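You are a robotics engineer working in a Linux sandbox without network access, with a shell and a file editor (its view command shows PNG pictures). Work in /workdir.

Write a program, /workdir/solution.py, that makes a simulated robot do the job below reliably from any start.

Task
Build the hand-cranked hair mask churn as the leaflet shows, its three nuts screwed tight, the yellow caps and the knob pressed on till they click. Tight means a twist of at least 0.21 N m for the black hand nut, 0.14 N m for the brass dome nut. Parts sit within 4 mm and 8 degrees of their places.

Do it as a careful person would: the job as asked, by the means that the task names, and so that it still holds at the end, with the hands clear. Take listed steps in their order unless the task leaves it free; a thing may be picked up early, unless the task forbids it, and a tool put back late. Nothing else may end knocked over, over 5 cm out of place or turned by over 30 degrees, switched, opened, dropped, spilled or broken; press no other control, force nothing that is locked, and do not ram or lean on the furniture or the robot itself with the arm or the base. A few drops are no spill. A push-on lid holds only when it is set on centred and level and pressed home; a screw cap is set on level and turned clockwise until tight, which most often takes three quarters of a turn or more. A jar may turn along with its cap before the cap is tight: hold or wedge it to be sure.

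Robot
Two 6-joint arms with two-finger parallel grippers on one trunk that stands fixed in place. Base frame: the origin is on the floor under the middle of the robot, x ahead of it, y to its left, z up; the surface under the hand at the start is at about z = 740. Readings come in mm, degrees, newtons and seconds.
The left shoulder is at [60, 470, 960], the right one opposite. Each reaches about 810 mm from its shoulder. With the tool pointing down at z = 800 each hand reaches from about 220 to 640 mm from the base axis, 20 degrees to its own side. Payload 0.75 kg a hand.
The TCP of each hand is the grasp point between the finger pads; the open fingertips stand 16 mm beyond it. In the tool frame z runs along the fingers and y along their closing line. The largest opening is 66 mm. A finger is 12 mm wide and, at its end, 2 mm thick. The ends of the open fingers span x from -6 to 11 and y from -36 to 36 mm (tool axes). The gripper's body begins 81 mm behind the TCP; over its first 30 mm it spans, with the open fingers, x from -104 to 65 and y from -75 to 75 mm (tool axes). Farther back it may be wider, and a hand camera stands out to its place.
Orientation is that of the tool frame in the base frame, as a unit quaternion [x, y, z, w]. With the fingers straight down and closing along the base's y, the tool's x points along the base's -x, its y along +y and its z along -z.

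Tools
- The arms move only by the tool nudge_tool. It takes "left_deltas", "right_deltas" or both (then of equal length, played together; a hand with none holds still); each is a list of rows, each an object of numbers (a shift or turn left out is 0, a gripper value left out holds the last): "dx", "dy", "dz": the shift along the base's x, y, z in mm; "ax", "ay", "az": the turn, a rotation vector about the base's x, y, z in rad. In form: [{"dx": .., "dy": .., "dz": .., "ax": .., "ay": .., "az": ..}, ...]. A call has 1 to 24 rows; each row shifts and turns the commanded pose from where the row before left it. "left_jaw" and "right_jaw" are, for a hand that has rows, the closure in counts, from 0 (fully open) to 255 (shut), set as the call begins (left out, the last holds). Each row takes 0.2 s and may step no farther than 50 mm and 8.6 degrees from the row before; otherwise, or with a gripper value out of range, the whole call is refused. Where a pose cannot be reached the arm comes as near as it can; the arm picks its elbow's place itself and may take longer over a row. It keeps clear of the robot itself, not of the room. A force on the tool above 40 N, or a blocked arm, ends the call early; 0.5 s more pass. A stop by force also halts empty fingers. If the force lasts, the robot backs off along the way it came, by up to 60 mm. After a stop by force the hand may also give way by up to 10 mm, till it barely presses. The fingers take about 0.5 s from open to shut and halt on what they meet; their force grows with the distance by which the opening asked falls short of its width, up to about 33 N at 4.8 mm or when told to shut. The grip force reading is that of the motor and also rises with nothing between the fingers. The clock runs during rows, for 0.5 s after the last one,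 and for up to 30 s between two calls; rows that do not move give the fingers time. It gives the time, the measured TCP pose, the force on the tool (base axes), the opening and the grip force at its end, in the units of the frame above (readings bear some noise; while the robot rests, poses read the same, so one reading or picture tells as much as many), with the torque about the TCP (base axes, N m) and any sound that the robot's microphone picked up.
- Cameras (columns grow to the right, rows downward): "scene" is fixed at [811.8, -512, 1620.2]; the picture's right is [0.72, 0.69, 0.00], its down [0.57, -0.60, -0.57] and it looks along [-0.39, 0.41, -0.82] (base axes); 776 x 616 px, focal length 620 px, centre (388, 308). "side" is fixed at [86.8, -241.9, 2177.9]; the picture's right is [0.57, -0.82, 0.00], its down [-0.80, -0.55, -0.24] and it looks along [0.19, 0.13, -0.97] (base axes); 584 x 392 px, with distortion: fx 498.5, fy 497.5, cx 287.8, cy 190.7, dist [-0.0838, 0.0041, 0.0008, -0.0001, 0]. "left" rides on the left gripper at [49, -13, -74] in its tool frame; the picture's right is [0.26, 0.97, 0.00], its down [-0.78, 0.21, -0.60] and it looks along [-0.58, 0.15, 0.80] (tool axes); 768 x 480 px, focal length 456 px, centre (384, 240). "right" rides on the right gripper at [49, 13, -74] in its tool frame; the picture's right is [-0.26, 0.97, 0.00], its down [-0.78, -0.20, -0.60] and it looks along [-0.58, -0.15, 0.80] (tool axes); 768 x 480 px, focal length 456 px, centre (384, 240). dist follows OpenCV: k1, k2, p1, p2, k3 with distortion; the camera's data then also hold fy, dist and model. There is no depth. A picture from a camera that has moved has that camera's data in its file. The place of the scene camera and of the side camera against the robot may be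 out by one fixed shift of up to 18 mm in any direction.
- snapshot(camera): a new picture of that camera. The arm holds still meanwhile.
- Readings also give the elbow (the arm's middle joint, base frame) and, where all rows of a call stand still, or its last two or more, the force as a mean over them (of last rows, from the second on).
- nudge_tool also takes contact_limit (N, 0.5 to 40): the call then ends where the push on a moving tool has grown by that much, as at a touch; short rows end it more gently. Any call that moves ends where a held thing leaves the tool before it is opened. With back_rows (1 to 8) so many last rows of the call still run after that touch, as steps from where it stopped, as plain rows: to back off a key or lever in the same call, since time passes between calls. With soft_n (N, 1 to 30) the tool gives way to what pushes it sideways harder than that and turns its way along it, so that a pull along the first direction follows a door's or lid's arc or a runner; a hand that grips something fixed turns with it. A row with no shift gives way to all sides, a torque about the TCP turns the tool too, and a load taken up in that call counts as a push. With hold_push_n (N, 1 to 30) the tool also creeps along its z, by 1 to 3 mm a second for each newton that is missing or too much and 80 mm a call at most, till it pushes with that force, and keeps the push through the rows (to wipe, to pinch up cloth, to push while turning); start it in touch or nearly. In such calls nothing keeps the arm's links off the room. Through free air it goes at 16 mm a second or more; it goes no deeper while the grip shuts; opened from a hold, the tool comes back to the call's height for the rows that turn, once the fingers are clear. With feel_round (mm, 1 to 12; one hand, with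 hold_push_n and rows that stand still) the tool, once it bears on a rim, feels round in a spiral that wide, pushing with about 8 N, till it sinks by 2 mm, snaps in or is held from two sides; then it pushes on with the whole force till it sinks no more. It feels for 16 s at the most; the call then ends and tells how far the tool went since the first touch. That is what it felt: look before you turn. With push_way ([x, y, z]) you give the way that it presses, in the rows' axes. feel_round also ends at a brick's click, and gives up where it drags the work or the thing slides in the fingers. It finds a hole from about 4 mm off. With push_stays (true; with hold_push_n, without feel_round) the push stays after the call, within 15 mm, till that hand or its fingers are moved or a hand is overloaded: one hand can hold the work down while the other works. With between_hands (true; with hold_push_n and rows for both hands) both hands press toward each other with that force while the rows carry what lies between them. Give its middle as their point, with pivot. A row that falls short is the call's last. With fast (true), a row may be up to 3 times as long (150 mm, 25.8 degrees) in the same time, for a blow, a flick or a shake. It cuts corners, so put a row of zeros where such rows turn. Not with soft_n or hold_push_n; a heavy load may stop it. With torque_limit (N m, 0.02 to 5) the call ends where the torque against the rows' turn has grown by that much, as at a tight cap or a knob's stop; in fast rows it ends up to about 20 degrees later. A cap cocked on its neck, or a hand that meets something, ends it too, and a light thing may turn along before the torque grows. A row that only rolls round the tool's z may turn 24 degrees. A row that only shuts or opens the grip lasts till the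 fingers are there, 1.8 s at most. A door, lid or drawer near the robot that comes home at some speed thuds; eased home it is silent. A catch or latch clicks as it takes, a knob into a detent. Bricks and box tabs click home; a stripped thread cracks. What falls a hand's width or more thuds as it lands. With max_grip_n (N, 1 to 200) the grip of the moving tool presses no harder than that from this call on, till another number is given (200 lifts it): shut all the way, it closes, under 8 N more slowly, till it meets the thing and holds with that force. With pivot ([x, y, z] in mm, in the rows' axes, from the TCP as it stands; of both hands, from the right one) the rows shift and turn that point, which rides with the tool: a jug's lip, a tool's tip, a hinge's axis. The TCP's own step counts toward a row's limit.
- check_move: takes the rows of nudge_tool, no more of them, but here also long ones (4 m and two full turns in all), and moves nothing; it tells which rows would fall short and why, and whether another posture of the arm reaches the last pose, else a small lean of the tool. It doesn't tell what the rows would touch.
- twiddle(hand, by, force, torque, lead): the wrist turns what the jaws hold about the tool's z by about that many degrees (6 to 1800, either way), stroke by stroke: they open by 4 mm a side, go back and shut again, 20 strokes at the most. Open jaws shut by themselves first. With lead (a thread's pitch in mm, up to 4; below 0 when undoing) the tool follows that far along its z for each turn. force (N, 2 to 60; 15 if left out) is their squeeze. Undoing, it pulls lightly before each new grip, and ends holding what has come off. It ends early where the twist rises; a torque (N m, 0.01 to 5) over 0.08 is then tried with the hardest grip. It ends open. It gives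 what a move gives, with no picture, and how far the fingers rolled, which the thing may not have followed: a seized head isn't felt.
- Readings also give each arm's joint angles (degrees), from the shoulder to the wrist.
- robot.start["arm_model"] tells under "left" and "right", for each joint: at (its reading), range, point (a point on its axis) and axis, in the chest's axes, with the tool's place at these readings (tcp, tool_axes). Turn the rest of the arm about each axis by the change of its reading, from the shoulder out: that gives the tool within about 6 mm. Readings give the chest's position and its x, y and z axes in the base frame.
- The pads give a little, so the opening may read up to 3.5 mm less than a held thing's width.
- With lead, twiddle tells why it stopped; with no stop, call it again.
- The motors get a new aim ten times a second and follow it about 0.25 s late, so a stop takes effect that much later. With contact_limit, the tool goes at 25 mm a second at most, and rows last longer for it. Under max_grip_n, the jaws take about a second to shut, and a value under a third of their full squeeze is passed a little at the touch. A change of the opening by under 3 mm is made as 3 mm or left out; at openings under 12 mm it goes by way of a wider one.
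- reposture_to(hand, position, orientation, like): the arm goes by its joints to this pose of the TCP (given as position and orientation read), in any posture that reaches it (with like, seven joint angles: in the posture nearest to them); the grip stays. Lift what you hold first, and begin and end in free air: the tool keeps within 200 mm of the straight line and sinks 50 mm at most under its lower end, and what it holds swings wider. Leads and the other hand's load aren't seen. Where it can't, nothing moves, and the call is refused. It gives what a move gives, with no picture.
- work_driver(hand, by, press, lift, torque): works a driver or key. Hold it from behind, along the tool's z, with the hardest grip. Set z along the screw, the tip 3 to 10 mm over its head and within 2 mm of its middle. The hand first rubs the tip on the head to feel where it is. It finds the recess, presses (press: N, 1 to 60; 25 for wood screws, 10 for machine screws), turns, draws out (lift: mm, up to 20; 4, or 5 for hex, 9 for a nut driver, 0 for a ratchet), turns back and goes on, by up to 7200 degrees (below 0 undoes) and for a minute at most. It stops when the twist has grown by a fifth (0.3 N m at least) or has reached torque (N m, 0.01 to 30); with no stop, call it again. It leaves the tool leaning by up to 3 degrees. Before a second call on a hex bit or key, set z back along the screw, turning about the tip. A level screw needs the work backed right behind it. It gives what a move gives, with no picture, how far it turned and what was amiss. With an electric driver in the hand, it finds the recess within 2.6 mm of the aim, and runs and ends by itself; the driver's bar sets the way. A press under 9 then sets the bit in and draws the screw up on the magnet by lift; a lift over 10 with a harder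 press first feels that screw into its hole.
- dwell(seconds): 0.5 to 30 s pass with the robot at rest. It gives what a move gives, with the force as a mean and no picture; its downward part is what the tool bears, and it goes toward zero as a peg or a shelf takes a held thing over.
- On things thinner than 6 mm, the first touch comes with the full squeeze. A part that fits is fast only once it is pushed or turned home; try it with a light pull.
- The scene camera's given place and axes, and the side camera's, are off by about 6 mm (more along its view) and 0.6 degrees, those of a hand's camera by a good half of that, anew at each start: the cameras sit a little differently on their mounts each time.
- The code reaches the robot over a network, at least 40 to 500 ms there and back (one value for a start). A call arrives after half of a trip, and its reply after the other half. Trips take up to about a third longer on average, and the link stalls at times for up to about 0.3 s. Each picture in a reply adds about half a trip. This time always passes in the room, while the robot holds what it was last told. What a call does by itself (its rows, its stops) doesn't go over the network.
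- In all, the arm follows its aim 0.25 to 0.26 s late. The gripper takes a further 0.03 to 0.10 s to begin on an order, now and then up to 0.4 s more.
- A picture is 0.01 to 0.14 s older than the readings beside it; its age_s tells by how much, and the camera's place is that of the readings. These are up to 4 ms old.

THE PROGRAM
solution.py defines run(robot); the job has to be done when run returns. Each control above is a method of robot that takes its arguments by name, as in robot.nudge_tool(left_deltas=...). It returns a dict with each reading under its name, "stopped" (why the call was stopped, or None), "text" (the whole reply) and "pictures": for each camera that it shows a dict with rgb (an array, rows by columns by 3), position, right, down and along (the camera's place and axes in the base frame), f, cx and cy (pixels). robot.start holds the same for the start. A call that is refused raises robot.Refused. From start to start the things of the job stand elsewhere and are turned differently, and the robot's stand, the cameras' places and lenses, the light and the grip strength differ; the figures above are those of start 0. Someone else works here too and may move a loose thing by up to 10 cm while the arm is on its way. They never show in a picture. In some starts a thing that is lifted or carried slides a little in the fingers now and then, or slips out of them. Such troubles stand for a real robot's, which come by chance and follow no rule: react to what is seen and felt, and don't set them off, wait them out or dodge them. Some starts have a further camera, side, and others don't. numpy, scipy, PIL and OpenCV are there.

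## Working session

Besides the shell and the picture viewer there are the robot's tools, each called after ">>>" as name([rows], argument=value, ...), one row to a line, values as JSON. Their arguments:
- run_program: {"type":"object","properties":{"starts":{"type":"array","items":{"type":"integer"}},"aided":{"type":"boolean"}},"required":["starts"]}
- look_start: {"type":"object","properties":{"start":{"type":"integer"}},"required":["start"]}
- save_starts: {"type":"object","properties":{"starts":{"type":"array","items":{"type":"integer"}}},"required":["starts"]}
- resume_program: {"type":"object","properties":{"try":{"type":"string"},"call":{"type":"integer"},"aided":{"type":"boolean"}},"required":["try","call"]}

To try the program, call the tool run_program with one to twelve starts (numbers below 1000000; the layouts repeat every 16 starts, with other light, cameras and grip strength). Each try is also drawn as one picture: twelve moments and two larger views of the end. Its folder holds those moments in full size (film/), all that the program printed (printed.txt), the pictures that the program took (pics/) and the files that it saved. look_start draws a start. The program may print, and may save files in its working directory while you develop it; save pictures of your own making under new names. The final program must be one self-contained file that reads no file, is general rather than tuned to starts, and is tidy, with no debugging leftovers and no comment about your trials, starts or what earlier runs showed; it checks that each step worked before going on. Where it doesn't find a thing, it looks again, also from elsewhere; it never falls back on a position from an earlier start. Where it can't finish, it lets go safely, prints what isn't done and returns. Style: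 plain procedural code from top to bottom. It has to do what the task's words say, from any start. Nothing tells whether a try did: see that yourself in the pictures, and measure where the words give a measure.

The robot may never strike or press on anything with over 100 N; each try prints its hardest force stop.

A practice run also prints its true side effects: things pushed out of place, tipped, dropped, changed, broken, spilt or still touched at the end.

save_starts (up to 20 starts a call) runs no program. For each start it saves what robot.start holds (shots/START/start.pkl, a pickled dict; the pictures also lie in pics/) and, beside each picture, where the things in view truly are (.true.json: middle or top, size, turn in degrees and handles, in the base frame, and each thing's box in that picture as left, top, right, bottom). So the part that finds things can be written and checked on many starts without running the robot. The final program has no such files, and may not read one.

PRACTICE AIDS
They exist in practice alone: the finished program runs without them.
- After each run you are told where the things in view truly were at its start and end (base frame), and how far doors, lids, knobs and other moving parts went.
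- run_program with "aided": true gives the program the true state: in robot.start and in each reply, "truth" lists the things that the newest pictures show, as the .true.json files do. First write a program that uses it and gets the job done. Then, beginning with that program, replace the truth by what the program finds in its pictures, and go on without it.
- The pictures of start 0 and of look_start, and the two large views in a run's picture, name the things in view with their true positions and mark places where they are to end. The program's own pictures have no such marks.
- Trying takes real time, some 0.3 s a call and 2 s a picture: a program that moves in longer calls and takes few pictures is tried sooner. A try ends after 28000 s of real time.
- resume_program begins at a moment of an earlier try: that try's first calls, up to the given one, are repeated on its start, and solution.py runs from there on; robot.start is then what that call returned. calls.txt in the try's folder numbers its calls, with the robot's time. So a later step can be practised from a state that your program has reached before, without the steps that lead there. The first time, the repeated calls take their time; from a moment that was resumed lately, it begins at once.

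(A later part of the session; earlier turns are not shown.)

View /tmp/a.png

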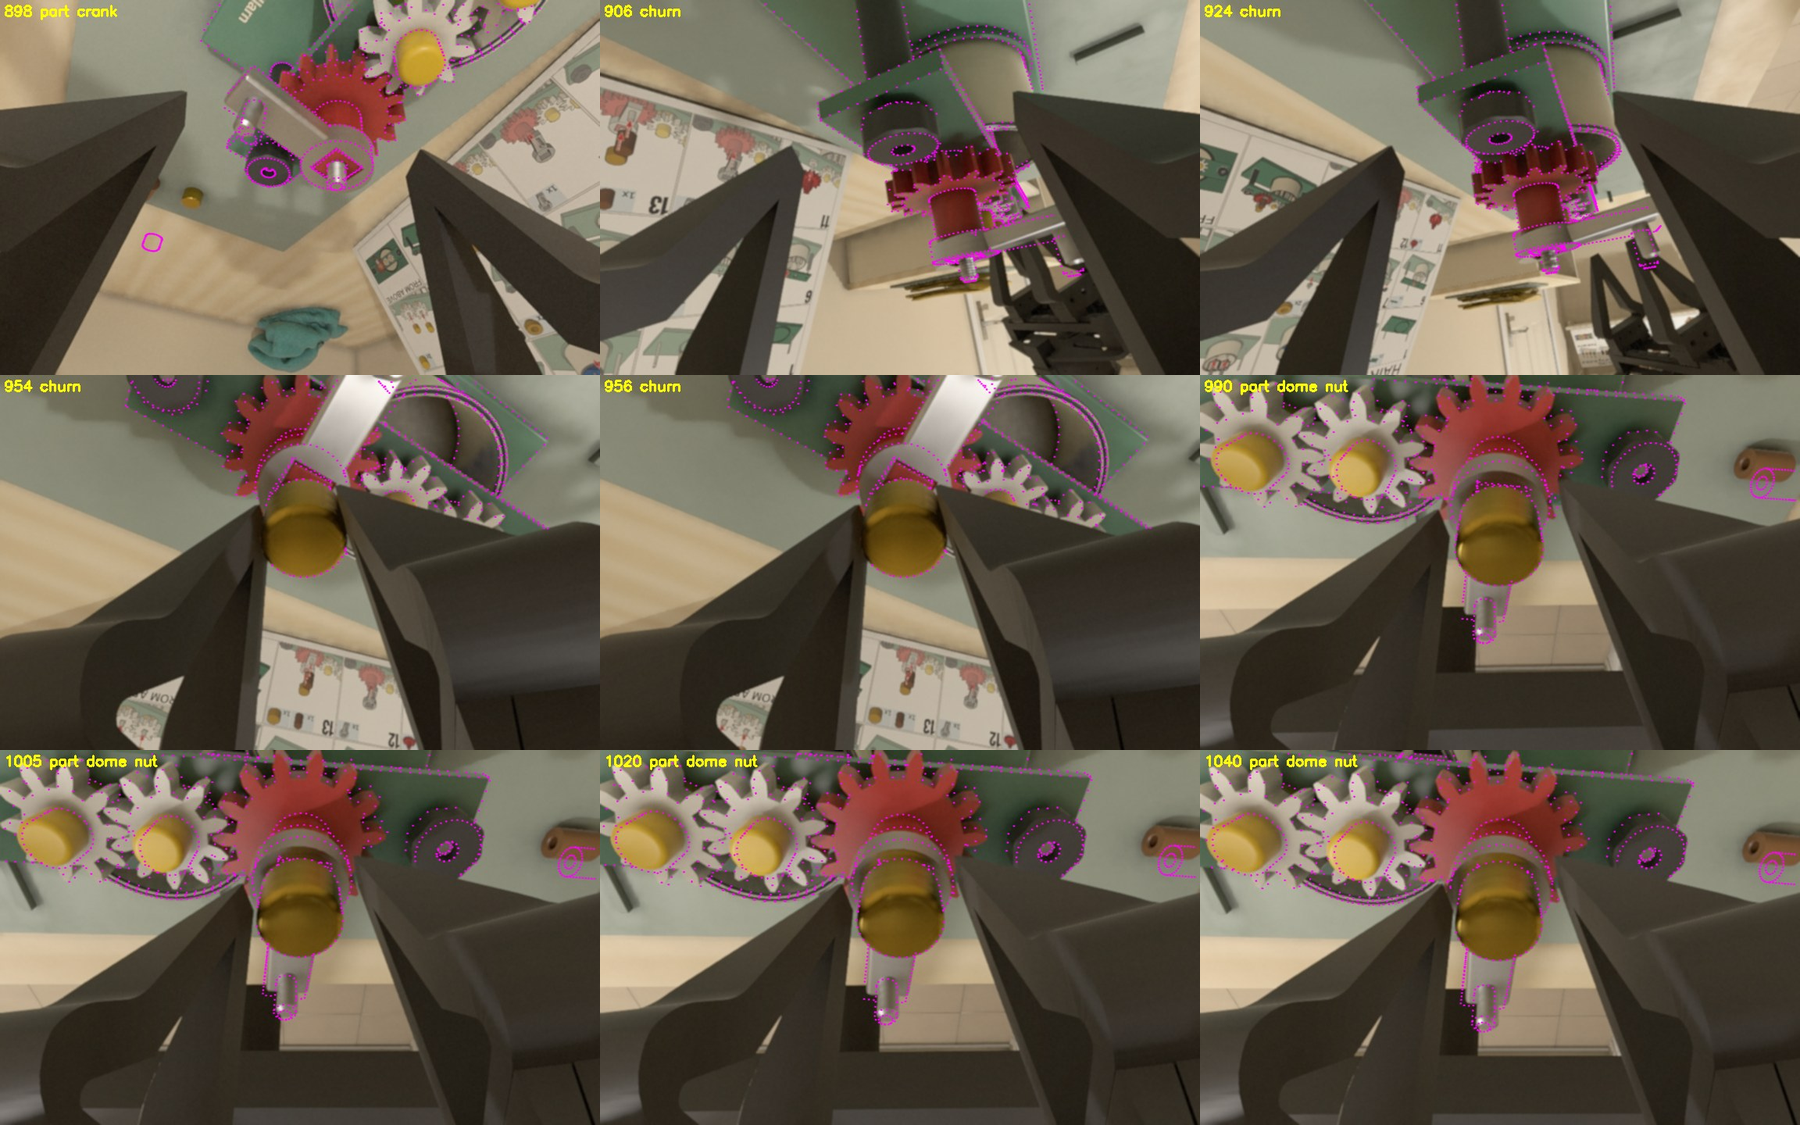

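```bash
cd /workdir; ls; wc -l src/*.py; cat build.py; cat dev/b.sh; cat dev/ed.py
```

```text
build.py
dev
pics
runs
shots
solution.py
src
start0
   96 src/s1_geometry.py
  117 src/s2_shapes.py
  195 src/s3_pictures.py
  258 src/s4_arms.py
   46 src/s5_survey.py
  242 src/s6_finding.py
  238 src/s7_planning.py
  278 src/s8_handling.py
   91 src/s9_building.py
  300 src/sa_steps.py
   34 src/sb_main.py
 1895 total
# usage: build.py [experiment file]  -> solution.py ; always writes dev/churn.py (library only)
import sys,glob
src='\n\n'.join(open(f).read() for f in sorted(glob.glob('/workdir/src/s*.py')))
open('/workdir/dev/churn.py','w').write(src)
if len(sys.argv)>1:
    extra=''.join('\n\n'+open(f).read() for f in sys.argv[1:] if f!='final')
    open('/workdir/solution.py','w').write(src+extra)
#!/bin/sh
# usage: dev/b.sh main.py  -> dev build
cd /workdir && python3 build.py dev/hook.py dev/hook1.py dev/hook2.py "$@" && python3 -c "import solution; print('ok', solution.run)"
def sub(path, old, new, count=1):
    path='/workdir/src/'+path if not path.startswith('/') else path
    s=open(path).read()
    assert old in s, (path, old[:70])
    open(path,'w').write(s.replace(old,new,count))
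def cut(path, start, end, new):
    path='/workdir/src/'+path if not path.startswith('/') else path
    s=open(path).read()
    i=s.index(start); j=s.index(end,i) if end else len(s)
    open(path,'w').write(s[:i]+new+s[j:])
S1,S2,S3,S4,S5,S6,S7,S8,S9,SA,SB='s1_geometry.py s2_shapes.py s3_pictures.py s4_arms.py s5_survey.py s6_finding.py s7_planning.py s8_handling.py s9_building.py sa_steps.py sb_main.py'.split()
```

```bash
cd /workdir; cat src/s1*.py src/s2*.py
```

```text
"""Builds the hand-cranked hair mask churn with two arms and their hand cameras.

Lengths are in mm, angles in radians unless a name says degrees. A pose is a 4x4 matrix. A part's frame has its origin in the
middle of its underside and z up; the frame of the base, whose x runs towards the ring, is also that of the whole churn.
"""
import cv2
import numpy as np
from scipy.spatial.transform import Rotation

DEG = np.pi / 180
UP = np.array([0., 0., 1.])
link = None


class Trouble(Exception):
    """A step did not work out."""


# ---------------------------------------------------------------- geometry

def rot(a, i, j):
    """The turn by one angle or many that takes axis i towards axis j."""
    R = np.zeros(np.shape(a) + (3, 3)) + np.eye(3)
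    R[..., i, i] = R[..., j, j] = np.cos(a)
    R[..., j, i], R[..., i, j] = np.sin(a), -np.sin(a)
    return R


def rot_y(a):
    return rot(a, 2, 0)


def rot_z(a):
    return rot(a, 0, 1)


def turn(vector):
    return cv2.Rodrigues(np.array(vector, float))[0]


def turn_vector(R):
    return Rotation.from_matrix(R).as_rotvec()


def pose(R, p):
    T = np.zeros(np.broadcast_shapes(np.shape(R)[:-2], np.shape(p)[:-1]) + (4, 4))
    T[..., :3, :3], T[..., :3, 3], T[..., 3, 3] = R, p, 1
    return T


def at(x, y, z, yaw=0.):
    return pose(rot_z(yaw), [x, y, z])


def inverse(T):
    return np.linalg.inv(T)


def apply(T, points):
    """One pose applied to points, or many poses to the same points."""
    shift = T[..., None, :3, 3] if np.ndim(points) == 2 else T[..., :3, 3]
    return np.asarray(points, float) @ np.swapaxes(T[..., :3, :3], -1, -2) + shift


def shifted(T, shift):
    return pose(T[..., :3, :3], T[..., :3, 3] + shift)


def twist(x, about):
    """The motion that shifts by x[:3] and turns by x[3:] about a point."""
    R = turn(x[3:])
    return pose(R, about + x[:3] - R @ about)


def untwist(motion, about):
    return np.r_[apply(motion, about) - about, turn_vector(motion[:3, :3])]


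def norm(v):
    return np.linalg.norm(v, axis=-1)


def unit(v):
    return v / np.maximum(norm(v), 1e-9)[..., None]


def wrap(a, period=2 * np.pi):
    return (a + period / 2) % period - period / 2


def heading(T):
    return np.arctan2(T[1, 0] - T[0, 1], T[0, 0] + T[1, 1])


def lean(T):
    return np.arccos(np.clip(T[..., 2, 2], -1, 1))
# ---------------------------------------------------------------- shapes

def circle(r, x=0., y=0.):
    a = np.linspace(0, 2 * np.pi, int(np.clip(6 * r, 24, 120)), endpoint=False)
    n = np.c_[np.cos(a), np.sin(a)]
    return dict(p=n * r + [x, y], n=n, centre=np.array([x, y]), r=r)


def polygon(corners, step=1.):
    corners = np.array(corners, float)
    p, n = [], []
    for a, b in zip(corners, np.roll(corners, -1, 0)):
        k = max(1, round(norm(b - a) / step))
        p.append(a + (np.arange(k)[:, None] + .5) / k * (b - a))
        n.append(np.tile(unit(b - a)[::-1] * [1, -1], (k, 1)))
    return dict(p=np.vstack(p), n=np.vstack(n), corners=corners)


def box(length, width, x=0., y=0., step=1., yaw=0.):
    corners = np.array([[-1, -1], [1, -1], [1, 1], [-1, 1]]) * [length / 2, width / 2]
    return polygon(corners @ rot_z(-yaw)[:2, :2] + [x, y], step)


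def lobed(r, depth, lobes):
    a = np.arange(6 * lobes) * np.pi / 3 / lobes
    return polygon(np.c_[np.cos(a), np.sin(a)] * (r + depth * np.cos(lobes * a))[:, None], 3)


def toothed(teeth, flank):
    """The outline of a gear with a tooth on its x axis; flank lists radius and half width from root to tip."""
    tooth = np.vstack([np.array(flank) * [1, -1], flank[::-1]])
    return polygon(np.vstack([tooth @ rot_z(-2 * np.pi * k / teeth)[:2, :2] for k in range(teeth)]), 2)


def arc_ended(r, width):
    a = np.linspace(-1, 1, 5) * np.arcsin(width / 2 / r)
    arc = r * np.c_[np.cos(a), np.sin(a)]
    return polygon(np.vstack([arc, -arc]), 1.5)


def solid(outline, z0, z1, holes=(), top=0., foot=0., steel=False):
    """An upright prism; top and foot round its edges off (None: that edge is not looked for)."""
    s = dict(outline=outline, z0=z0, z1=z1, holes=holes, top=top, foot=foot, steel=steel)
    if any('corners' in o for o in (outline, *holes)):
        low = outline['p'].min(0) - 3
        size = outline['p'].max(0) + 3 - low
        scale = min(6., 900 / size.max())
        mask = np.zeros((size * scale).astype(int)[::-1] + 1, np.uint8)
        for o in (outline, *holes):
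            cv2.fillPoly(mask, [np.int32((o.get('corners', o['p']) - low) * scale * 16)], int(o is outline), shift=4)
        s.update(mask=cv2.erode(mask, np.ones((5, 5))), low=low, scale=scale)
    return s


def pin(r, z0, z1, x=0., chamfer=1.5):
    return [solid(circle(r, x), z0, z1 - chamfer, steel=True),
            solid(circle(r - chamfer, x), z1 - chamfer, z1, foot=None, steel=True)]


def wire_loops(reach, z0, z1, r):
    ends = [((6, z0), (reach - 3, z0)), ((reach, z0 + 3), (reach, z1 - 3)), ((6, z1), (reach - 3, z1))]
    return [dict(rod=[rot_z(k * np.pi / 2) @ [x, 0, z] for x, z in pair], r=r, steel=True) for k in range(4) for pair in ends]


def kind(name, colour, solids, **facts):
    """A kind of part. It looks the same after a turn by period degrees (0: after any) and can rest at the tilts in rests."""
    skin = []
    for s in solids:
        if 'rod' in s:
            skin.append(np.linspace(*s['rod'], 6) * [1.1, 1.1, 1])
        else:
            rim = s['outline']['p'][::max(1, round(3 / np.median(norm(np.diff(s['outline']['p'], axis=0)))))]
            skin += [np.c_[rim, np.full(len(rim), z)] for z in np.linspace(s['z0'], s['z1'], int((s['z1'] - s['z0']) / 8) + 2)]
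    skin = np.vstack(skin)
    middle = (skin.min(0) + skin.max(0)) / 2
    return dict(dict(count=1, period=0, rests=(0,), name=name, colour=colour, solids=solids, skin=skin, middle=middle, height=skin[:, 2].max(),
                     size=norm(skin - middle).max()), **facts)


def moved(part, motion):
    return dict(part, T=motion @ part['T'])


def middle(part):
    return apply(part['T'], part['middle'])


KINDS = {k['name']: k for k in (
    kind('mat', 'mat', [solid(box(800, 320, step=5), -8, 0, top=2.5, foot=None)], period=180),
    kind('base', 'green', [solid(box(250, 130, step=3), 0, 18, top=5.3, foot=6.5), solid(circle(59.4, 25), 18, 22.8, [circle(54.7, 25)]),
                  *pin(4, 18, 120, 105), *pin(4, 18, 120, -105)], period=360),
    kind('pot', 'cream', [solid(circle(54), 0, 3.6, top=None, foot=2.4), solid(circle(51), 3.5, 3.7, foot=None),
                          solid(circle(54), 3.6, 66.6, [circle(51)], top=None, foot=None), solid(circle(54), 66.6, 69, [circle(51)]),
                          solid(circle(53.3), 69, 70, [circle(51.5)], foot=None)]),
    kind('bar', 'blue', [solid(arc_ended(49.5, 24), 0, 11), *pin(3, 11, 40, 20), *pin(3, 11, 40, -20)], period=180),
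    kind('paddle', 'steel', [solid(circle(5.9), 0, 82), solid(box(7.8, 7.8), 82, 95), *pin(3.5, 95, 103, chamfer=1),
                    *wire_loops(16.5, 6, 44.6, 1.8)], count=2, period=90, rests=(0, 90)),
    kind('sleeve', 'black', [solid(circle(10), 0, 82, [circle(4.4)])], count=2),
    kind('bridge', 'green', [solid(box(240, 50, step=2), 0, 8, [circle(4.4, 105), circle(4.4, -105), circle(9.5, 5), circle(9.5, 45)]),
                    *pin(4, 8, 71, -45)], period=360),
    kind('nut', 'black', [solid(circle(7.7), 0, 4, [circle(4.3)]), solid(lobed(14.5, .5, 8), 4, 15.9, [circle(4.3)], top=1.7, foot=1.25),
                 solid(circle(13.07), 15.9, 16, [circle(4.3)], foot=None)], count=2, period=45, rests=(0, 180)),
    kind('collar', 'steel', [solid(circle(12), 0, 8, [circle(4.4)])]),
    kind('bush', 'brass', [solid(circle(8.9), 0, 6.5, [circle(6.4)]), solid(circle(14), 6.5, 14.5, [circle(6.4)])], count=2,
         rests=(0, 54, 90, 180)),
    kind('gear', 'white', [solid(toothed(10, [(14.8, 2.46), (19.7, 2.7), (23.5, .83)]), 0, 12, [box(8.6, 8.6)])], count=2,
         period=180, teeth=10),
    kind('cap', 'yellow', [solid(circle(9), 0, 11, [circle(3.5)], top=None), solid(circle(9), 8, 14, top=2.2, foot=None)],
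         count=2, rests=(0, 90, 180)),
    kind('big gear', 'red', [solid(toothed(15, [(24.85, 2.5), (29.8, 2.65), (33.5, .83)]), 0, 12), solid(circle(12), 12, 34),
                      solid(box(15.5, 15.5), 34, 44, [circle(4.4)])], period=360, teeth=15),
    kind('crank', 'steel', [solid(circle(15.9), 0, 10, [box(16.6, 16.6)]), solid(box(41, 17.5, 33.5), 0, 9.1, top=1),
                   *pin(4, 9.1, 26, 45)], period=360),
    kind('knob', 'brown', [solid(circle(11), 0, 28, [circle(5)], top=None), solid(circle(11), 24, 32, top=3, foot=None)],
         rests=(0, 90, 180)),
    kind('dome nut', 'brass', [solid(circle(11.8), 0, 14, [circle(4.3)], top=None), solid(circle(11.8), 10, 17, top=2.7, foot=None)],
         rests=(0, 90, 180)))}
```

```bash
cd /workdir; cat src/s3*.py src/s4*.py
```

```text
# ---------------------------------------------------------------- fitting shapes to pictures

def hidden(solids, P, eye):
    """Which of the points P the solids hide from the eye (all in their frame)."""
    D = eye - P
    D[np.abs(D) < 1e-9] = 1e-9
    out = np.zeros(len(P), bool)
    for s in solids:
        if 'rod' in s:
            continue
        ta = (s['z0'] + .15 + .7 * (s['foot'] or 0) - P[:, 2]) / D[:, 2]
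        tb = (s['z1'] - .15 - .7 * (s['top'] or 0) - P[:, 2]) / D[:, 2]
        ta, tb = np.maximum(np.minimum(ta, tb), 0), np.minimum(np.maximum(ta, tb), 1)
        i = np.flatnonzero((tb > ta) & ~out)
        if not len(i):
            continue
        A, B = P[i, :2] + ta[i, None] * D[i, :2], P[i, :2] + tb[i, None] * D[i, :2]
        if 'mask' in s:
            Q = A[:, None] + np.linspace(0, 1, 11)[:, None] * (B - A)[:, None]
            Q = np.clip((Q - s['low']) * s['scale'] + .5, 0, np.array(s['mask'].shape[::-1]) - 1).astype(int)
            out[i] = s['mask'][Q[..., 1], Q[..., 0]].any(1)
        else:
            A, B = A - s['outline']['centre'], B - s['outline']['centre']
            E = B - A
            t = np.clip(-(A * E).sum(1) / ((E * E).sum(1) + 1e-9), 0, 1)
            hit = norm(A + t[:, None] * E) < s['outline']['r'] - .15 - .3 * (s['top'] or 0)
            for hole in s['holes']:
                hit &= np.maximum(norm(A), norm(B)) > hole['r'] + .15
            out[i] = hit
    return out


def line_edge(a, b, outward):
    k = int(np.clip(norm(b - a) / 1.2, 1, 36))
    return np.c_[a + (np.arange(k)[:, None] + .5) / k * (b - a), np.tile(np.r_[unit(b - a), outward, 1], (k, 1))]


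def rim_edge(outline, z, up, rounding, eye, side=1):
    """Edge points round the top (up = 1) or the underside (up = -1) of an outline, or of a hole (side = -1)."""
    p, n = outline['p'], outline['n'] * side
    rise = (eye[2] - z) * up
    a = np.arctan2(((p - eye[:2]) * n).sum(1) * np.sign(rise), abs(rise))
    zero = np.zeros(len(p))
    rows = np.c_[p - n * rounding * (1 - np.cos(a))[:, None], z - up * rounding * (1 - np.sin(a)),
                 -n[:, 1], n[:, 0], zero, n * np.cos(a)[:, None], up * np.sin(a), a > 0]
    return rows[a > 0] if rounding else rows


def edges(solids, eye):
    """The edges seen from the eye, in rows: point, tangent, direction out of the material, is it a contour, solid's number."""
    found = []
    for number, s in enumerate(solids):
        rows = []
        if 'rod' in s:
            a, b = s['rod']
            side = unit(np.cross(b - a, eye - a)) * s['r']
            rows = [line_edge(a + d, b + d, d) for d in (side, -side)]
        else:
            o = s['outline']
            for z, up, rounding in ((s['z1'], 1, s['top']), (s['z0'], -1, s['foot'])):
                if rounding is not None:
                    rows.append(rim_edge(o, z, up, rounding, eye))
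                    rows += [rim_edge(hole, z, up, 0, eye, -1) for hole in s['holes']]
            low, high = s['z0'] + (s['foot'] or 0), s['z1'] - (s['top'] or 0)
            if high - low > 2.5 and 'r' in o and norm(eye[:2] - o['centre']) > o['r']:
                d = eye[:2] - o['centre']
                for a in np.arctan2(d[1], d[0]) + np.array([-1, 1]) * np.arccos(o['r'] / norm(d)):
                    n = np.array([np.cos(a), np.sin(a), 0])
                    p = np.r_[o['centre'], 0] + o['r'] * n
                    rows.append(line_edge(p + low * UP, p + high * UP, n))
            elif high - low > 2.5 and len(o.get('corners', ())) == 4 and not s['top']:
                rows += [line_edge(np.r_[c, low], np.r_[c, high], np.r_[c, 0]) for c in o['corners']]
        rows = np.vstack(rows or [np.zeros((0, 10))])
        found.append(np.c_[rows, np.full(len(rows), number)])
    found = np.vstack(found)
    return found[~hidden(solids, found[:, :3], eye)]


def project(view, points):
    Y = (points - view['T'][:3, 3]) @ view['T'][:3, :3]
    return Y[..., :2] / np.maximum(Y[..., 2:], 1) * view['f'] + view['centre']


def ray(view, pixel):
    d = (np.asarray(pixel) - view['centre']) / view['f']
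    return np.concatenate([d, np.ones_like(d[..., :1])], -1) @ view['T'][:3, :3].T


def on_level(view, pixel, z):
    d, eye = ray(view, pixel), view['T'][:3, 3]
    return eye + d * (z - eye[2]) / np.minimum(d[..., 2:], -1e-3)


def in_picture(view, uv):
    height, width = view['free'].shape
    ok = (uv[:, 0] > 4) & (uv[:, 0] < width - 5) & (uv[:, 1] > 4) & (uv[:, 1] < height - 5)
    ok[ok] = view['free'][uv[ok, 1].astype(int), uv[ok, 0].astype(int)]
    return ok


def outline(view, part, others=()):
    """The edge points of a part that show in a view, with their pixels and outward normals in the picture."""
    eye, T = view['T'][:3, 3], part['T']
    E = edges(part['solids'], apply(inverse(T), eye))
    W = apply(T, E[:, :3])
    uv = project(view, W)
    ok = in_picture(view, uv) & ((W - eye) @ view['T'][:3, 2] > 20)
    sight = unit(W - eye)
    for other in others:
        near = ok & (norm(np.cross(sight, middle(other) - eye)) < other['size'])
        if near.any() and other['T'] is not T:
            back = inverse(other['T'])
            ok[near] = ~hidden(other['solids'], apply(back, W[near]), apply(back, eye))
    E, W, uv = E[ok], W[ok], uv[ok]
    n = unit(project(view, W + .1 * E[:, 3:6] @ T[:3, :3].T) - uv)[:, ::-1] * [1, -1]
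    n[((project(view, W + .1 * E[:, 6:9] @ T[:3, :3].T) - uv) * n).sum(1) < 0] *= -1
    return dict(points=W, uv=uv, n=n, contour=E[:, 9] > 0, solid=E[:, 10].astype(int))


def profiles(image, uv, n, span):
    """The colours along each normal, from -span to span pixels."""
    Q = uv[:, None] + np.arange(-span, span + 1.)[:, None] * n[:, None]
    total = 0
    for side in (-1.5, 0, 1.5):
        R = (Q + side * (n[:, ::-1] * [1, -1])[:, None]).astype(np.float32)
        total = total + cv2.remap(image, R[..., 0], R[..., 1], cv2.INTER_LINEAR, borderMode=cv2.BORDER_REPLICATE)
    return total / 3


def seek(view, line, reach):
    """For each edge point, the offset along its normal to the likeliest edge in the picture, and that edge's strength."""
    span = int(2 * reach) + 3
    colours = profiles(view['image'], line['uv'], line['n'], span)
    step = (colours[:, 2:] - colours[:, :-2]) / (2 * colours.mean(1, keepdims=True) + 16)
    grey = step.mean(2, keepdims=True)
    g = np.sqrt(grey[..., 0] ** 2 + 5 * ((step - grey) ** 2).sum(2))
    offsets = np.arange(2 - span, span - 1)
    middle = g[:, 1:-1]
    peak = (middle >= g[:, 2:]) & (middle > g[:, :-2])
    k = np.argmax(peak * middle ** 2 / (middle ** 2 + .06 ** 2) * np.exp(-.5 * (offsets / reach) ** 2), 1)
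    i = np.arange(len(k))
    a, b, c = g[i, k], g[i, k + 1], g[i, k + 2]
    return offsets[k] + np.clip((a - c) / np.minimum(2 * (a - 2 * b + c), -1e-6), -.5, .5), peak[i, k] * b * b / (b * b + .03 ** 2)


def edge_maps(view):
    """How clearly the picture has an edge at each pixel, for eight directions of its normal."""
    if 'maps' not in view:
        mix = np.float32([[1 / 3, 1 / 3, 1 / 3], [1.6, -1.6, 0], [.9, .9, -1.8]])
        image = cv2.transform(np.log(view['image'] + 8), mix)
        gx, gy = (cv2.Sobel(image, cv2.CV_32F, dx, 1 - dx, scale=1 / 8) for dx in (1, 0))
        xx, xy, yy = (gx * gx).sum(2), (gx * gy).sum(2), (gy * gy).sum(2)
        maps = [np.maximum(np.cos(a) * (xx - yy) + 2 * np.sin(a) * xy, 0) / (xx + yy + .03 ** 2) for a in np.arange(8) * np.pi / 4]
        view['maps'] = np.float16([cv2.GaussianBlur(np.float32(m), (0, 0), 1.2) * view['free'] for m in maps])
    return view['maps']


def sensitivity(view, line, about):
    """How far each edge point moves along its normal for a twist about a point."""
    R, n = view['T'][:3, :3], line['n']
    Y = (line['points'] - view['T'][:3, 3]) @ R
    pull = (np.c_[n, -(n * Y[:, :2]).sum(1) / Y[:, 2]] * view['f'] / Y[:, 2:]) @ R.T
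    return np.c_[pull, np.cross(line['points'] - about, pull)]


def fit(views, parts, about, spread, others=(), start=np.eye(4), reaches=(4, 3, 2, 1.5, 1.2)):
    """Moves a rigid group of parts onto the edges in the views.

    spread holds the uncertainty of the parts' poses as a twist about a point. Gives the motion, the share of the edge points
    that lie on an edge, their number, and the information on the twist.
    """
    prior = np.diag(np.asarray(spread, float) ** -2) if np.ndim(spread) == 1 else spread
    motion, share, count, information = start, 0., 0, np.zeros((6, 6))
    for reach in reaches:
        group = [moved(part, motion) for part in parts]
        centre = apply(motion, about)
        rows = []
        for view in views:
            for part in group:
                line = outline(view, part, [*group, *others])
                if len(line['uv']):
                    rows.append(np.c_[sensitivity(view, line, centre), np.transpose(seek(view, line, reach)), line['contour']])
        if not rows:
            return motion, 0., 0, information
        rows = np.vstack(rows)
        A, offset, strength, contour = rows[:, :6], rows[:, 6], rows[:, 7], rows[:, 8]
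        so_far, x = untwist(motion, about), np.zeros(6)
        for _ in range(5):
            weight = strength * (1 + contour) / (1 + ((offset - A @ x) / (.5 * reach)) ** 2) ** 2 / (2 * reach ** 2)
            information = A.T @ (A * weight[:, None])
            x = np.linalg.solve(information + prior, A.T @ (weight * offset) - prior @ so_far)
        motion = twist(x, centre) @ motion
        share = np.average(strength * np.exp(-.5 * (offset - A @ x) ** 2), weights=1 + contour)
        count = len(rows)
    return motion, share, count, information
# ---------------------------------------------------------------- arms

SIDE = {'left': 1, 'right': -1}
SHOULDER = {hand: np.array([60, 470. * side, 960]) for hand, side in SIDE.items()}
UPPER_ARM, FOREARM, HAND = np.array([59.55, 0, 300]), 300., 199.8
DOWN = np.diag([-1., 1, -1])
RUN_UP = np.array([.3, .9, .5, .4, .4, .3]) * DEG
STIFFNESS = np.array([2, 5.3, 3.5, 1.2, 2.1, 1]) * 1000 / DEG
MOUNT = {hand: pose(rot_z(165.1 * DEG * side) @ rot_y(36.6 * DEG) @ rot_z(-90 * DEG), [48.7, -12.8 * side, -74.4])
         for hand, side in SIDE.items()}
FINGER = np.array([[8.42, 0, 15.37], [8.32, 1.5, 15.77], [-1.33, -.15, 15], [-.79, 1.5, 14],
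                   [18.12, 6.5, -38.07], [19.32, 25.3, -38.77], [-19.67, 4.9, -35.83], [-13.19, 19, -40.95]])
KNUCKLE = np.array([[x, y, z] for x, z in ((19, -38), (28.5, -49), (31.5, -60), (-24, -45), (-24, -75), (20, -72)) for y in (5, 34)])
arms, things, sounds = {}, {}, []


def chain(hand, q):
    """The tool's pose as the robot reckons it from joint angles q, with a point on each joint's axis and the axes."""
    waist = rot_z(q[0])
    upper = waist @ rot_y(q[1])
    fore = upper @ rot_y(q[2])
    rolled = fore @ rot_z(q[3])
    tool = rolled @ rot_y(q[4]) @ rot_z(q[5])
    elbow = SHOULDER[hand] + upper @ UPPER_ARM
    wrist = elbow + fore[:, 2] * FOREARM
    return (pose(tool, wrist + tool[:, 2] * HAND), np.array([SHOULDER[hand], SHOULDER[hand], elbow, wrist, wrist, wrist]),
            np.array([UP, waist[:, 1], waist[:, 1], fore[:, 2], rolled[:, 1], tool[:, 2]]))


def solve_chain(hand, T):
    """The joint angles for one pose or many, with the arm stretched out towards those that lie too far."""
    w = T[..., :3, 3] - T[..., :3, 2] * HAND - SHOULDER[hand]
    upper, crook = norm(UPPER_ARM), np.arctan2(UPPER_ARM[0], UPPER_ARM[2])
    bend = np.arccos(np.clip((norm(w) ** 2 - upper ** 2 - FOREARM ** 2) / (2 * upper * FOREARM), -1, 1))
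    waist = np.arctan2(w[..., 1], w[..., 0])
    lift = np.arctan2(norm(w[..., :2]), w[..., 2]) - np.arctan2(FOREARM * np.sin(bend), upper + FOREARM * np.cos(bend)) - crook
    M = rot_y(-lift - bend - crook) @ rot_z(-waist) @ T[..., :3, :3]
    return np.stack([waist, lift, bend + crook, np.arctan2(M[..., 1, 2], M[..., 0, 2]), lean(M),
                     np.arctan2(M[..., 2, 1], -M[..., 2, 0])], -1)


def set_errors(hand, errors):
    """An arm's error figures are six offsets of its joints' readings and a twist of its shoulder."""
    arms[hand].update(errors=errors, offsets=errors[:6], stand=twist(errors[6:], SHOULDER[hand]))


def tool_at(hand, q):
    """The tool's true pose at joint readings q."""
    return arms[hand]['stand'] @ chain(hand, q + arms[hand]['offsets'])[0]


def joints_for(hand, T):
    """The joint readings at which the tool truly is at T."""
    return solve_chain(hand, inverse(arms[hand]['stand']) @ T) - arms[hand]['offsets']


def note(reply):
    """Takes the readings of a reply in."""
    for hand, side in SIDE.items():
        read = chain(hand, np.delete(reply[hand + '_joint angles'], 2) * DEG * [-side, 1, 1, -side, 1, -side])[0]
        q = solve_chain(hand, shifted(read, (reply[hand + '_position'] - read[:3, 3]) / 2))
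        arms[hand].update(q=q, T=tool_at(hand, q), width=reply[hand + '_width'], force=np.array(reply[hand + '_contact_force']))
    sounds.extend(line for line in reply['text'].splitlines() if line.startswith('heard'))
    return reply


def row(step):
    return dict(zip(('dx', 'dy', 'dz', 'ax', 'ay', 'az'), map(float, step)))


def send(rows, jaw=None, **options):
    """Plays the rows of one hand or both and tells whether they were played to their end; notices when a held part is gone."""
    if jaw is not None:
        options.update({hand + '_jaw': int(np.clip(round(255 * (1 - jaw / 66)), 0, 255)) for hand in rows})
    for first in range(0, max(map(len, rows.values())), 24):
        try:
            reply = note(link.nudge_tool(**{hand + '_deltas': rows[hand][first:first + 24] for hand in rows}, **options))
        except link.Refused:
            return False
        for hand in rows:
            arm = arms[hand]
            if arm['held'] and (arm['width'] < 1 or 'left the tool' in (reply['stopped'] or '')):
                key = arm['held']
                arm.update(held=None, slack=np.zeros(6))
                things[key].update(T=held_pose(hand), lost=True)
                raise Trouble(f'the {key} has slipped out of the {hand} hand')
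        if reply['stopped'] or 'out of reach' in reply['text']:
            return False
    return True


def held_pose(hand):
    return arms[hand]['T'] @ arms[hand]['grip']


def in_place(hand, rows, **options):
    """Plays rows that leave the aims of all joints but the last as they are."""
    arm = arms[hand]
    aim = arm['q'] + arm['slack']
    through = send({hand: rows}, **options)
    arm['slack'] = np.r_[(aim - arm['q'])[:5], 0]
    return through


def set_jaw(hand, width, **options):
    in_place(hand, [row([0])], jaw=width, **options)


def friction(hand, q):
    """How far each joint trails its aim; at the shoulder that grows with the reach."""
    wrist = chain(hand, q)[1][3]
    return np.array([.15, .1 + .0016 * norm((wrist - SHOULDER[hand])[:2]), .42, .18, .25, .1]) * DEG


def aim_for(hand, q):
    """The pose that has to be commanded for the joints to sag to the readings q."""
    T, points, axes = chain(hand, q)
    levers = (np.cross(UP, apply(T, [0, 0, -100]) - points) * axes).sum(1)
    return chain(hand, q - levers * np.array([0, .65, .52, 2, 1.3, 0]) * DEG / 300)[0]


def rows_along(hand, path, pace):
    """The rows that lead an arm through a list of joint readings, each joint's aim ahead by what its friction takes."""
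    q, slack = arms[hand]['q'], arms[hand]['slack']
    aim, lead, rows = aim_for(hand, q + slack), np.clip(slack / friction(hand, q), -1, 1), []
    for goal in path:
        travel = norm(tool_at(hand, goal)[:3, 3] - tool_at(hand, q)[:3, 3])
        count = int(max(travel / pace, np.abs((goal - q) * [1, 1, 1, 1, 1, .7]).sum() / (7.5 * DEG))) + 1
        step = (goal - q) / count
        for _ in range(count):
            q, lead = q + step, np.clip(lead + step / (.08 * DEG), -1, 1)
            T = aim_for(hand, q + friction(hand, q) * lead)
            move = np.r_[T[:3, 3] - aim[:3, 3], turn_vector(T[:3, :3] @ aim[:3, :3].T)]
            pieces = int(max(norm(move[:3]) / 48, norm(move[3:]) / (8.4 * DEG))) + 1
            rows += [row(move / pieces)] * pieces
            aim = T
    return rows, friction(hand, q) * lead


def follow(paths, pace=30., rest=0, touching=False, may_stop=False, **options):
    """Leads one arm or both along paths of joint readings, and keeps track of how far their aims lie from where they are."""
    plans = {hand: rows_along(hand, path, pace) for hand, path in paths.items()}
    length = max(len(rows) for rows, _ in plans.values()) + rest
    through = send({hand: rows + [row([0])] * (length - len(rows)) for hand, (rows, _) in plans.items()}, **options)
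    for hand, (_, lead) in plans.items():
        arms[hand]['slack'] = through * (lead + touching * (paths[hand][-1] - arms[hand]['q']))
    if not through and not may_stop:
        raise Trouble(f'the {" or ".join(paths)} hand was stopped on its way')


def straight(hand, start, end, step=25.):
    """Joint angles along the straight way between two poses."""
    move = untwist(end @ inverse(start), start[:3, 3])
    count = int(max(norm(move[:3]) / step, norm(move[3:]) / (7 * DEG))) + 1
    return [joints_for(hand, twist(move * k / count, start[:3, 3]) @ start) for k in range(1, count + 1)]


def go(hand, T, **options):
    follow({hand: straight(hand, arms[hand]['T'], T)}, **options)


def nudge(hand, way, **options):
    go(hand, shifted(arms[hand]['T'], way), **options)


def roll(hand, to, pace=23, **options):
    """Turns the last joint alone to a reading, by pace degrees a row; tells whether it got there."""
    arm = arms[hand]
    angle = to - arm['q'][5]
    count = int(abs(angle) / (pace * DEG)) + 1
    step = aim_for(hand, arm['q'] + arm['slack'])[:3, 2] * angle / count
    return in_place(hand, [row([0, 0, 0, *step])] * count, **options)


def line_up(hand, T, way, points, within, run_up):
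    """Brings the tool to T, with each joint's friction taken up in the sense in which it turns to go on along a way.

    It comes again, making up for the mean of its misses, while some points of the tool lie farther than within from their lines.
    """
    arm, q = arms[hand], joints_for(hand, T)
    start = q - run_up * RUN_UP * np.sign(joints_for(hand, shifted(T, 10 * way)) - q)
    for count in range(1, 7):
        path = straight(hand, arm['T'], tool_at(hand, start)) + list(np.linspace(start, q, 4 * run_up + 1)) + [q]
        follow({hand: path}, pace=16)
        miss = apply(T, points) - apply(arm['T'], points)
        if norm(np.cross(miss, way)).max() < within and np.abs(miss @ way).max() < 3:
            break
        arm['slack'] = arm['slack'] + (1 - 1 / count) * (q - arm['q'])


def bear(hand, T, force):
    """Aims the tool at T, and beyond by as much as its joints give under a straight downward push with that force."""
    q = joints_for(hand, T)
    read, points, axes = chain(hand, q)
    torques = (np.cross(apply(read, [0, 0, 12]) - points, -force * UP) * axes).sum(1)
    follow({hand: [q + torques / STIFFNESS]}, pace=5, rest=3, touching=True, may_stop=True)


def finger_corners(corners, width):
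    return [(corners + [0, width / 2, 0]) * [1, side, 1] for side in (-1, 1)]


def look(hand):
    return make_view(hand, link.snapshot(camera=hand)['pictures'][hand])


def make_view(hand, picture):
    arm = arms[hand]
    view = dict(image=cv2.GaussianBlur(np.float32(picture['rgb']), (0, 0), .8), f=picture['f'], hand=hand, q=arm['q'],
                centre=np.array([picture['cx'] - .5, picture['cy'] - .5]), tool=arm['T'], T=arm['T'] @ arm['mount'])
    mask_fingers(view, arm['width'])
    return view


def mask_fingers(view, width):
    """Marks the pixels of a view that the fingers leave free."""
    covered = np.zeros(view['image'].shape[:2], np.uint8)
    for corners in finger_corners(FINGER, width) + finger_corners(KNUCKLE, width):
        cv2.fillConvexPoly(covered, cv2.convexHull(np.int32(project(view, apply(view['tool'], corners)))), 1)
    view['free'] = cv2.dilate(covered, np.ones((9, 9))) == 0


def measure_mount(hand, views):
    """Finds where the camera sits on the hand from the outlines of the open fingers."""
    image = np.max([view['image'] for view in views], 0)
    view = dict(image=image, f=views[0]['f'], centre=views[0]['centre'], T=MOUNT[hand], free=np.ones(image.shape[:2], bool))
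    spread, t = np.array([2.5, 2.5, 2.5, .005, .005, .005]), np.linspace(.03, .97, 24)[:, None]
    for reach in (14, 10, 7, 5, 3, 2, 1.5, 1.5):
        parts = []
        for corners in finger_corners(FINGER, 66):
            uv = project(view, corners)
            hull = cv2.convexHull(np.float32(uv), returnPoints=False)[:, 0]
            for a, b in zip(hull, np.roll(hull, -1)):
                if min(a, b) < 4:
                    points = (corners[a] + t * (corners[b] - corners[a]))[::1 if norm(uv[b] - uv[a]) > 20 else 8]
                    parts.append(np.c_[points, np.tile(unit(uv[b] - uv[a])[::-1] * [1, -1], (len(points), 1))])
        parts = np.vstack(parts)
        parts = parts[in_picture(view, project(view, parts[:, :3])) & (parts[:, 2] > -22)]
        line = dict(points=parts[:, :3], uv=project(view, parts[:, :3]), n=parts[:, 3:])
        span = int(2 * reach) + 2
        grey = profiles(image, line['uv'], line['n'], span).mean(2)
        rise = np.maximum(grey[:, 2:] - grey[:, :-2], 0) ** 3 / (grey[:, :-2] + 8) + 1e-9
        offset = rise @ np.arange(1 - span, span) / rise.sum(1)
        eye = view['T'][:3, 3]
        A, so_far, x = -sensitivity(view, line, eye), untwist(view['T'] @ inverse(MOUNT[hand]), MOUNT[hand][:3, 3]), np.zeros(6)
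        for _ in range(5):
            weight = 1 / (1 + ((offset - A @ x) / (.5 * reach)) ** 2)
            x = np.linalg.solve(A.T @ (A * weight[:, None]) + np.diag(spread ** -2), A.T @ (weight * offset) - so_far / spread ** 2)
        view['T'] = twist(x, eye) @ view['T']
    arms[hand]['mount'] = view['T']
    return np.median(np.abs(offset - A @ x))


def start_arms():
    for hand in SIDE:
        arms[hand] = dict(mount=MOUNT[hand], slack=np.zeros(6), cast=np.zeros(2), held=None)
        set_errors(hand, np.zeros(12))
    note(link.start)
```

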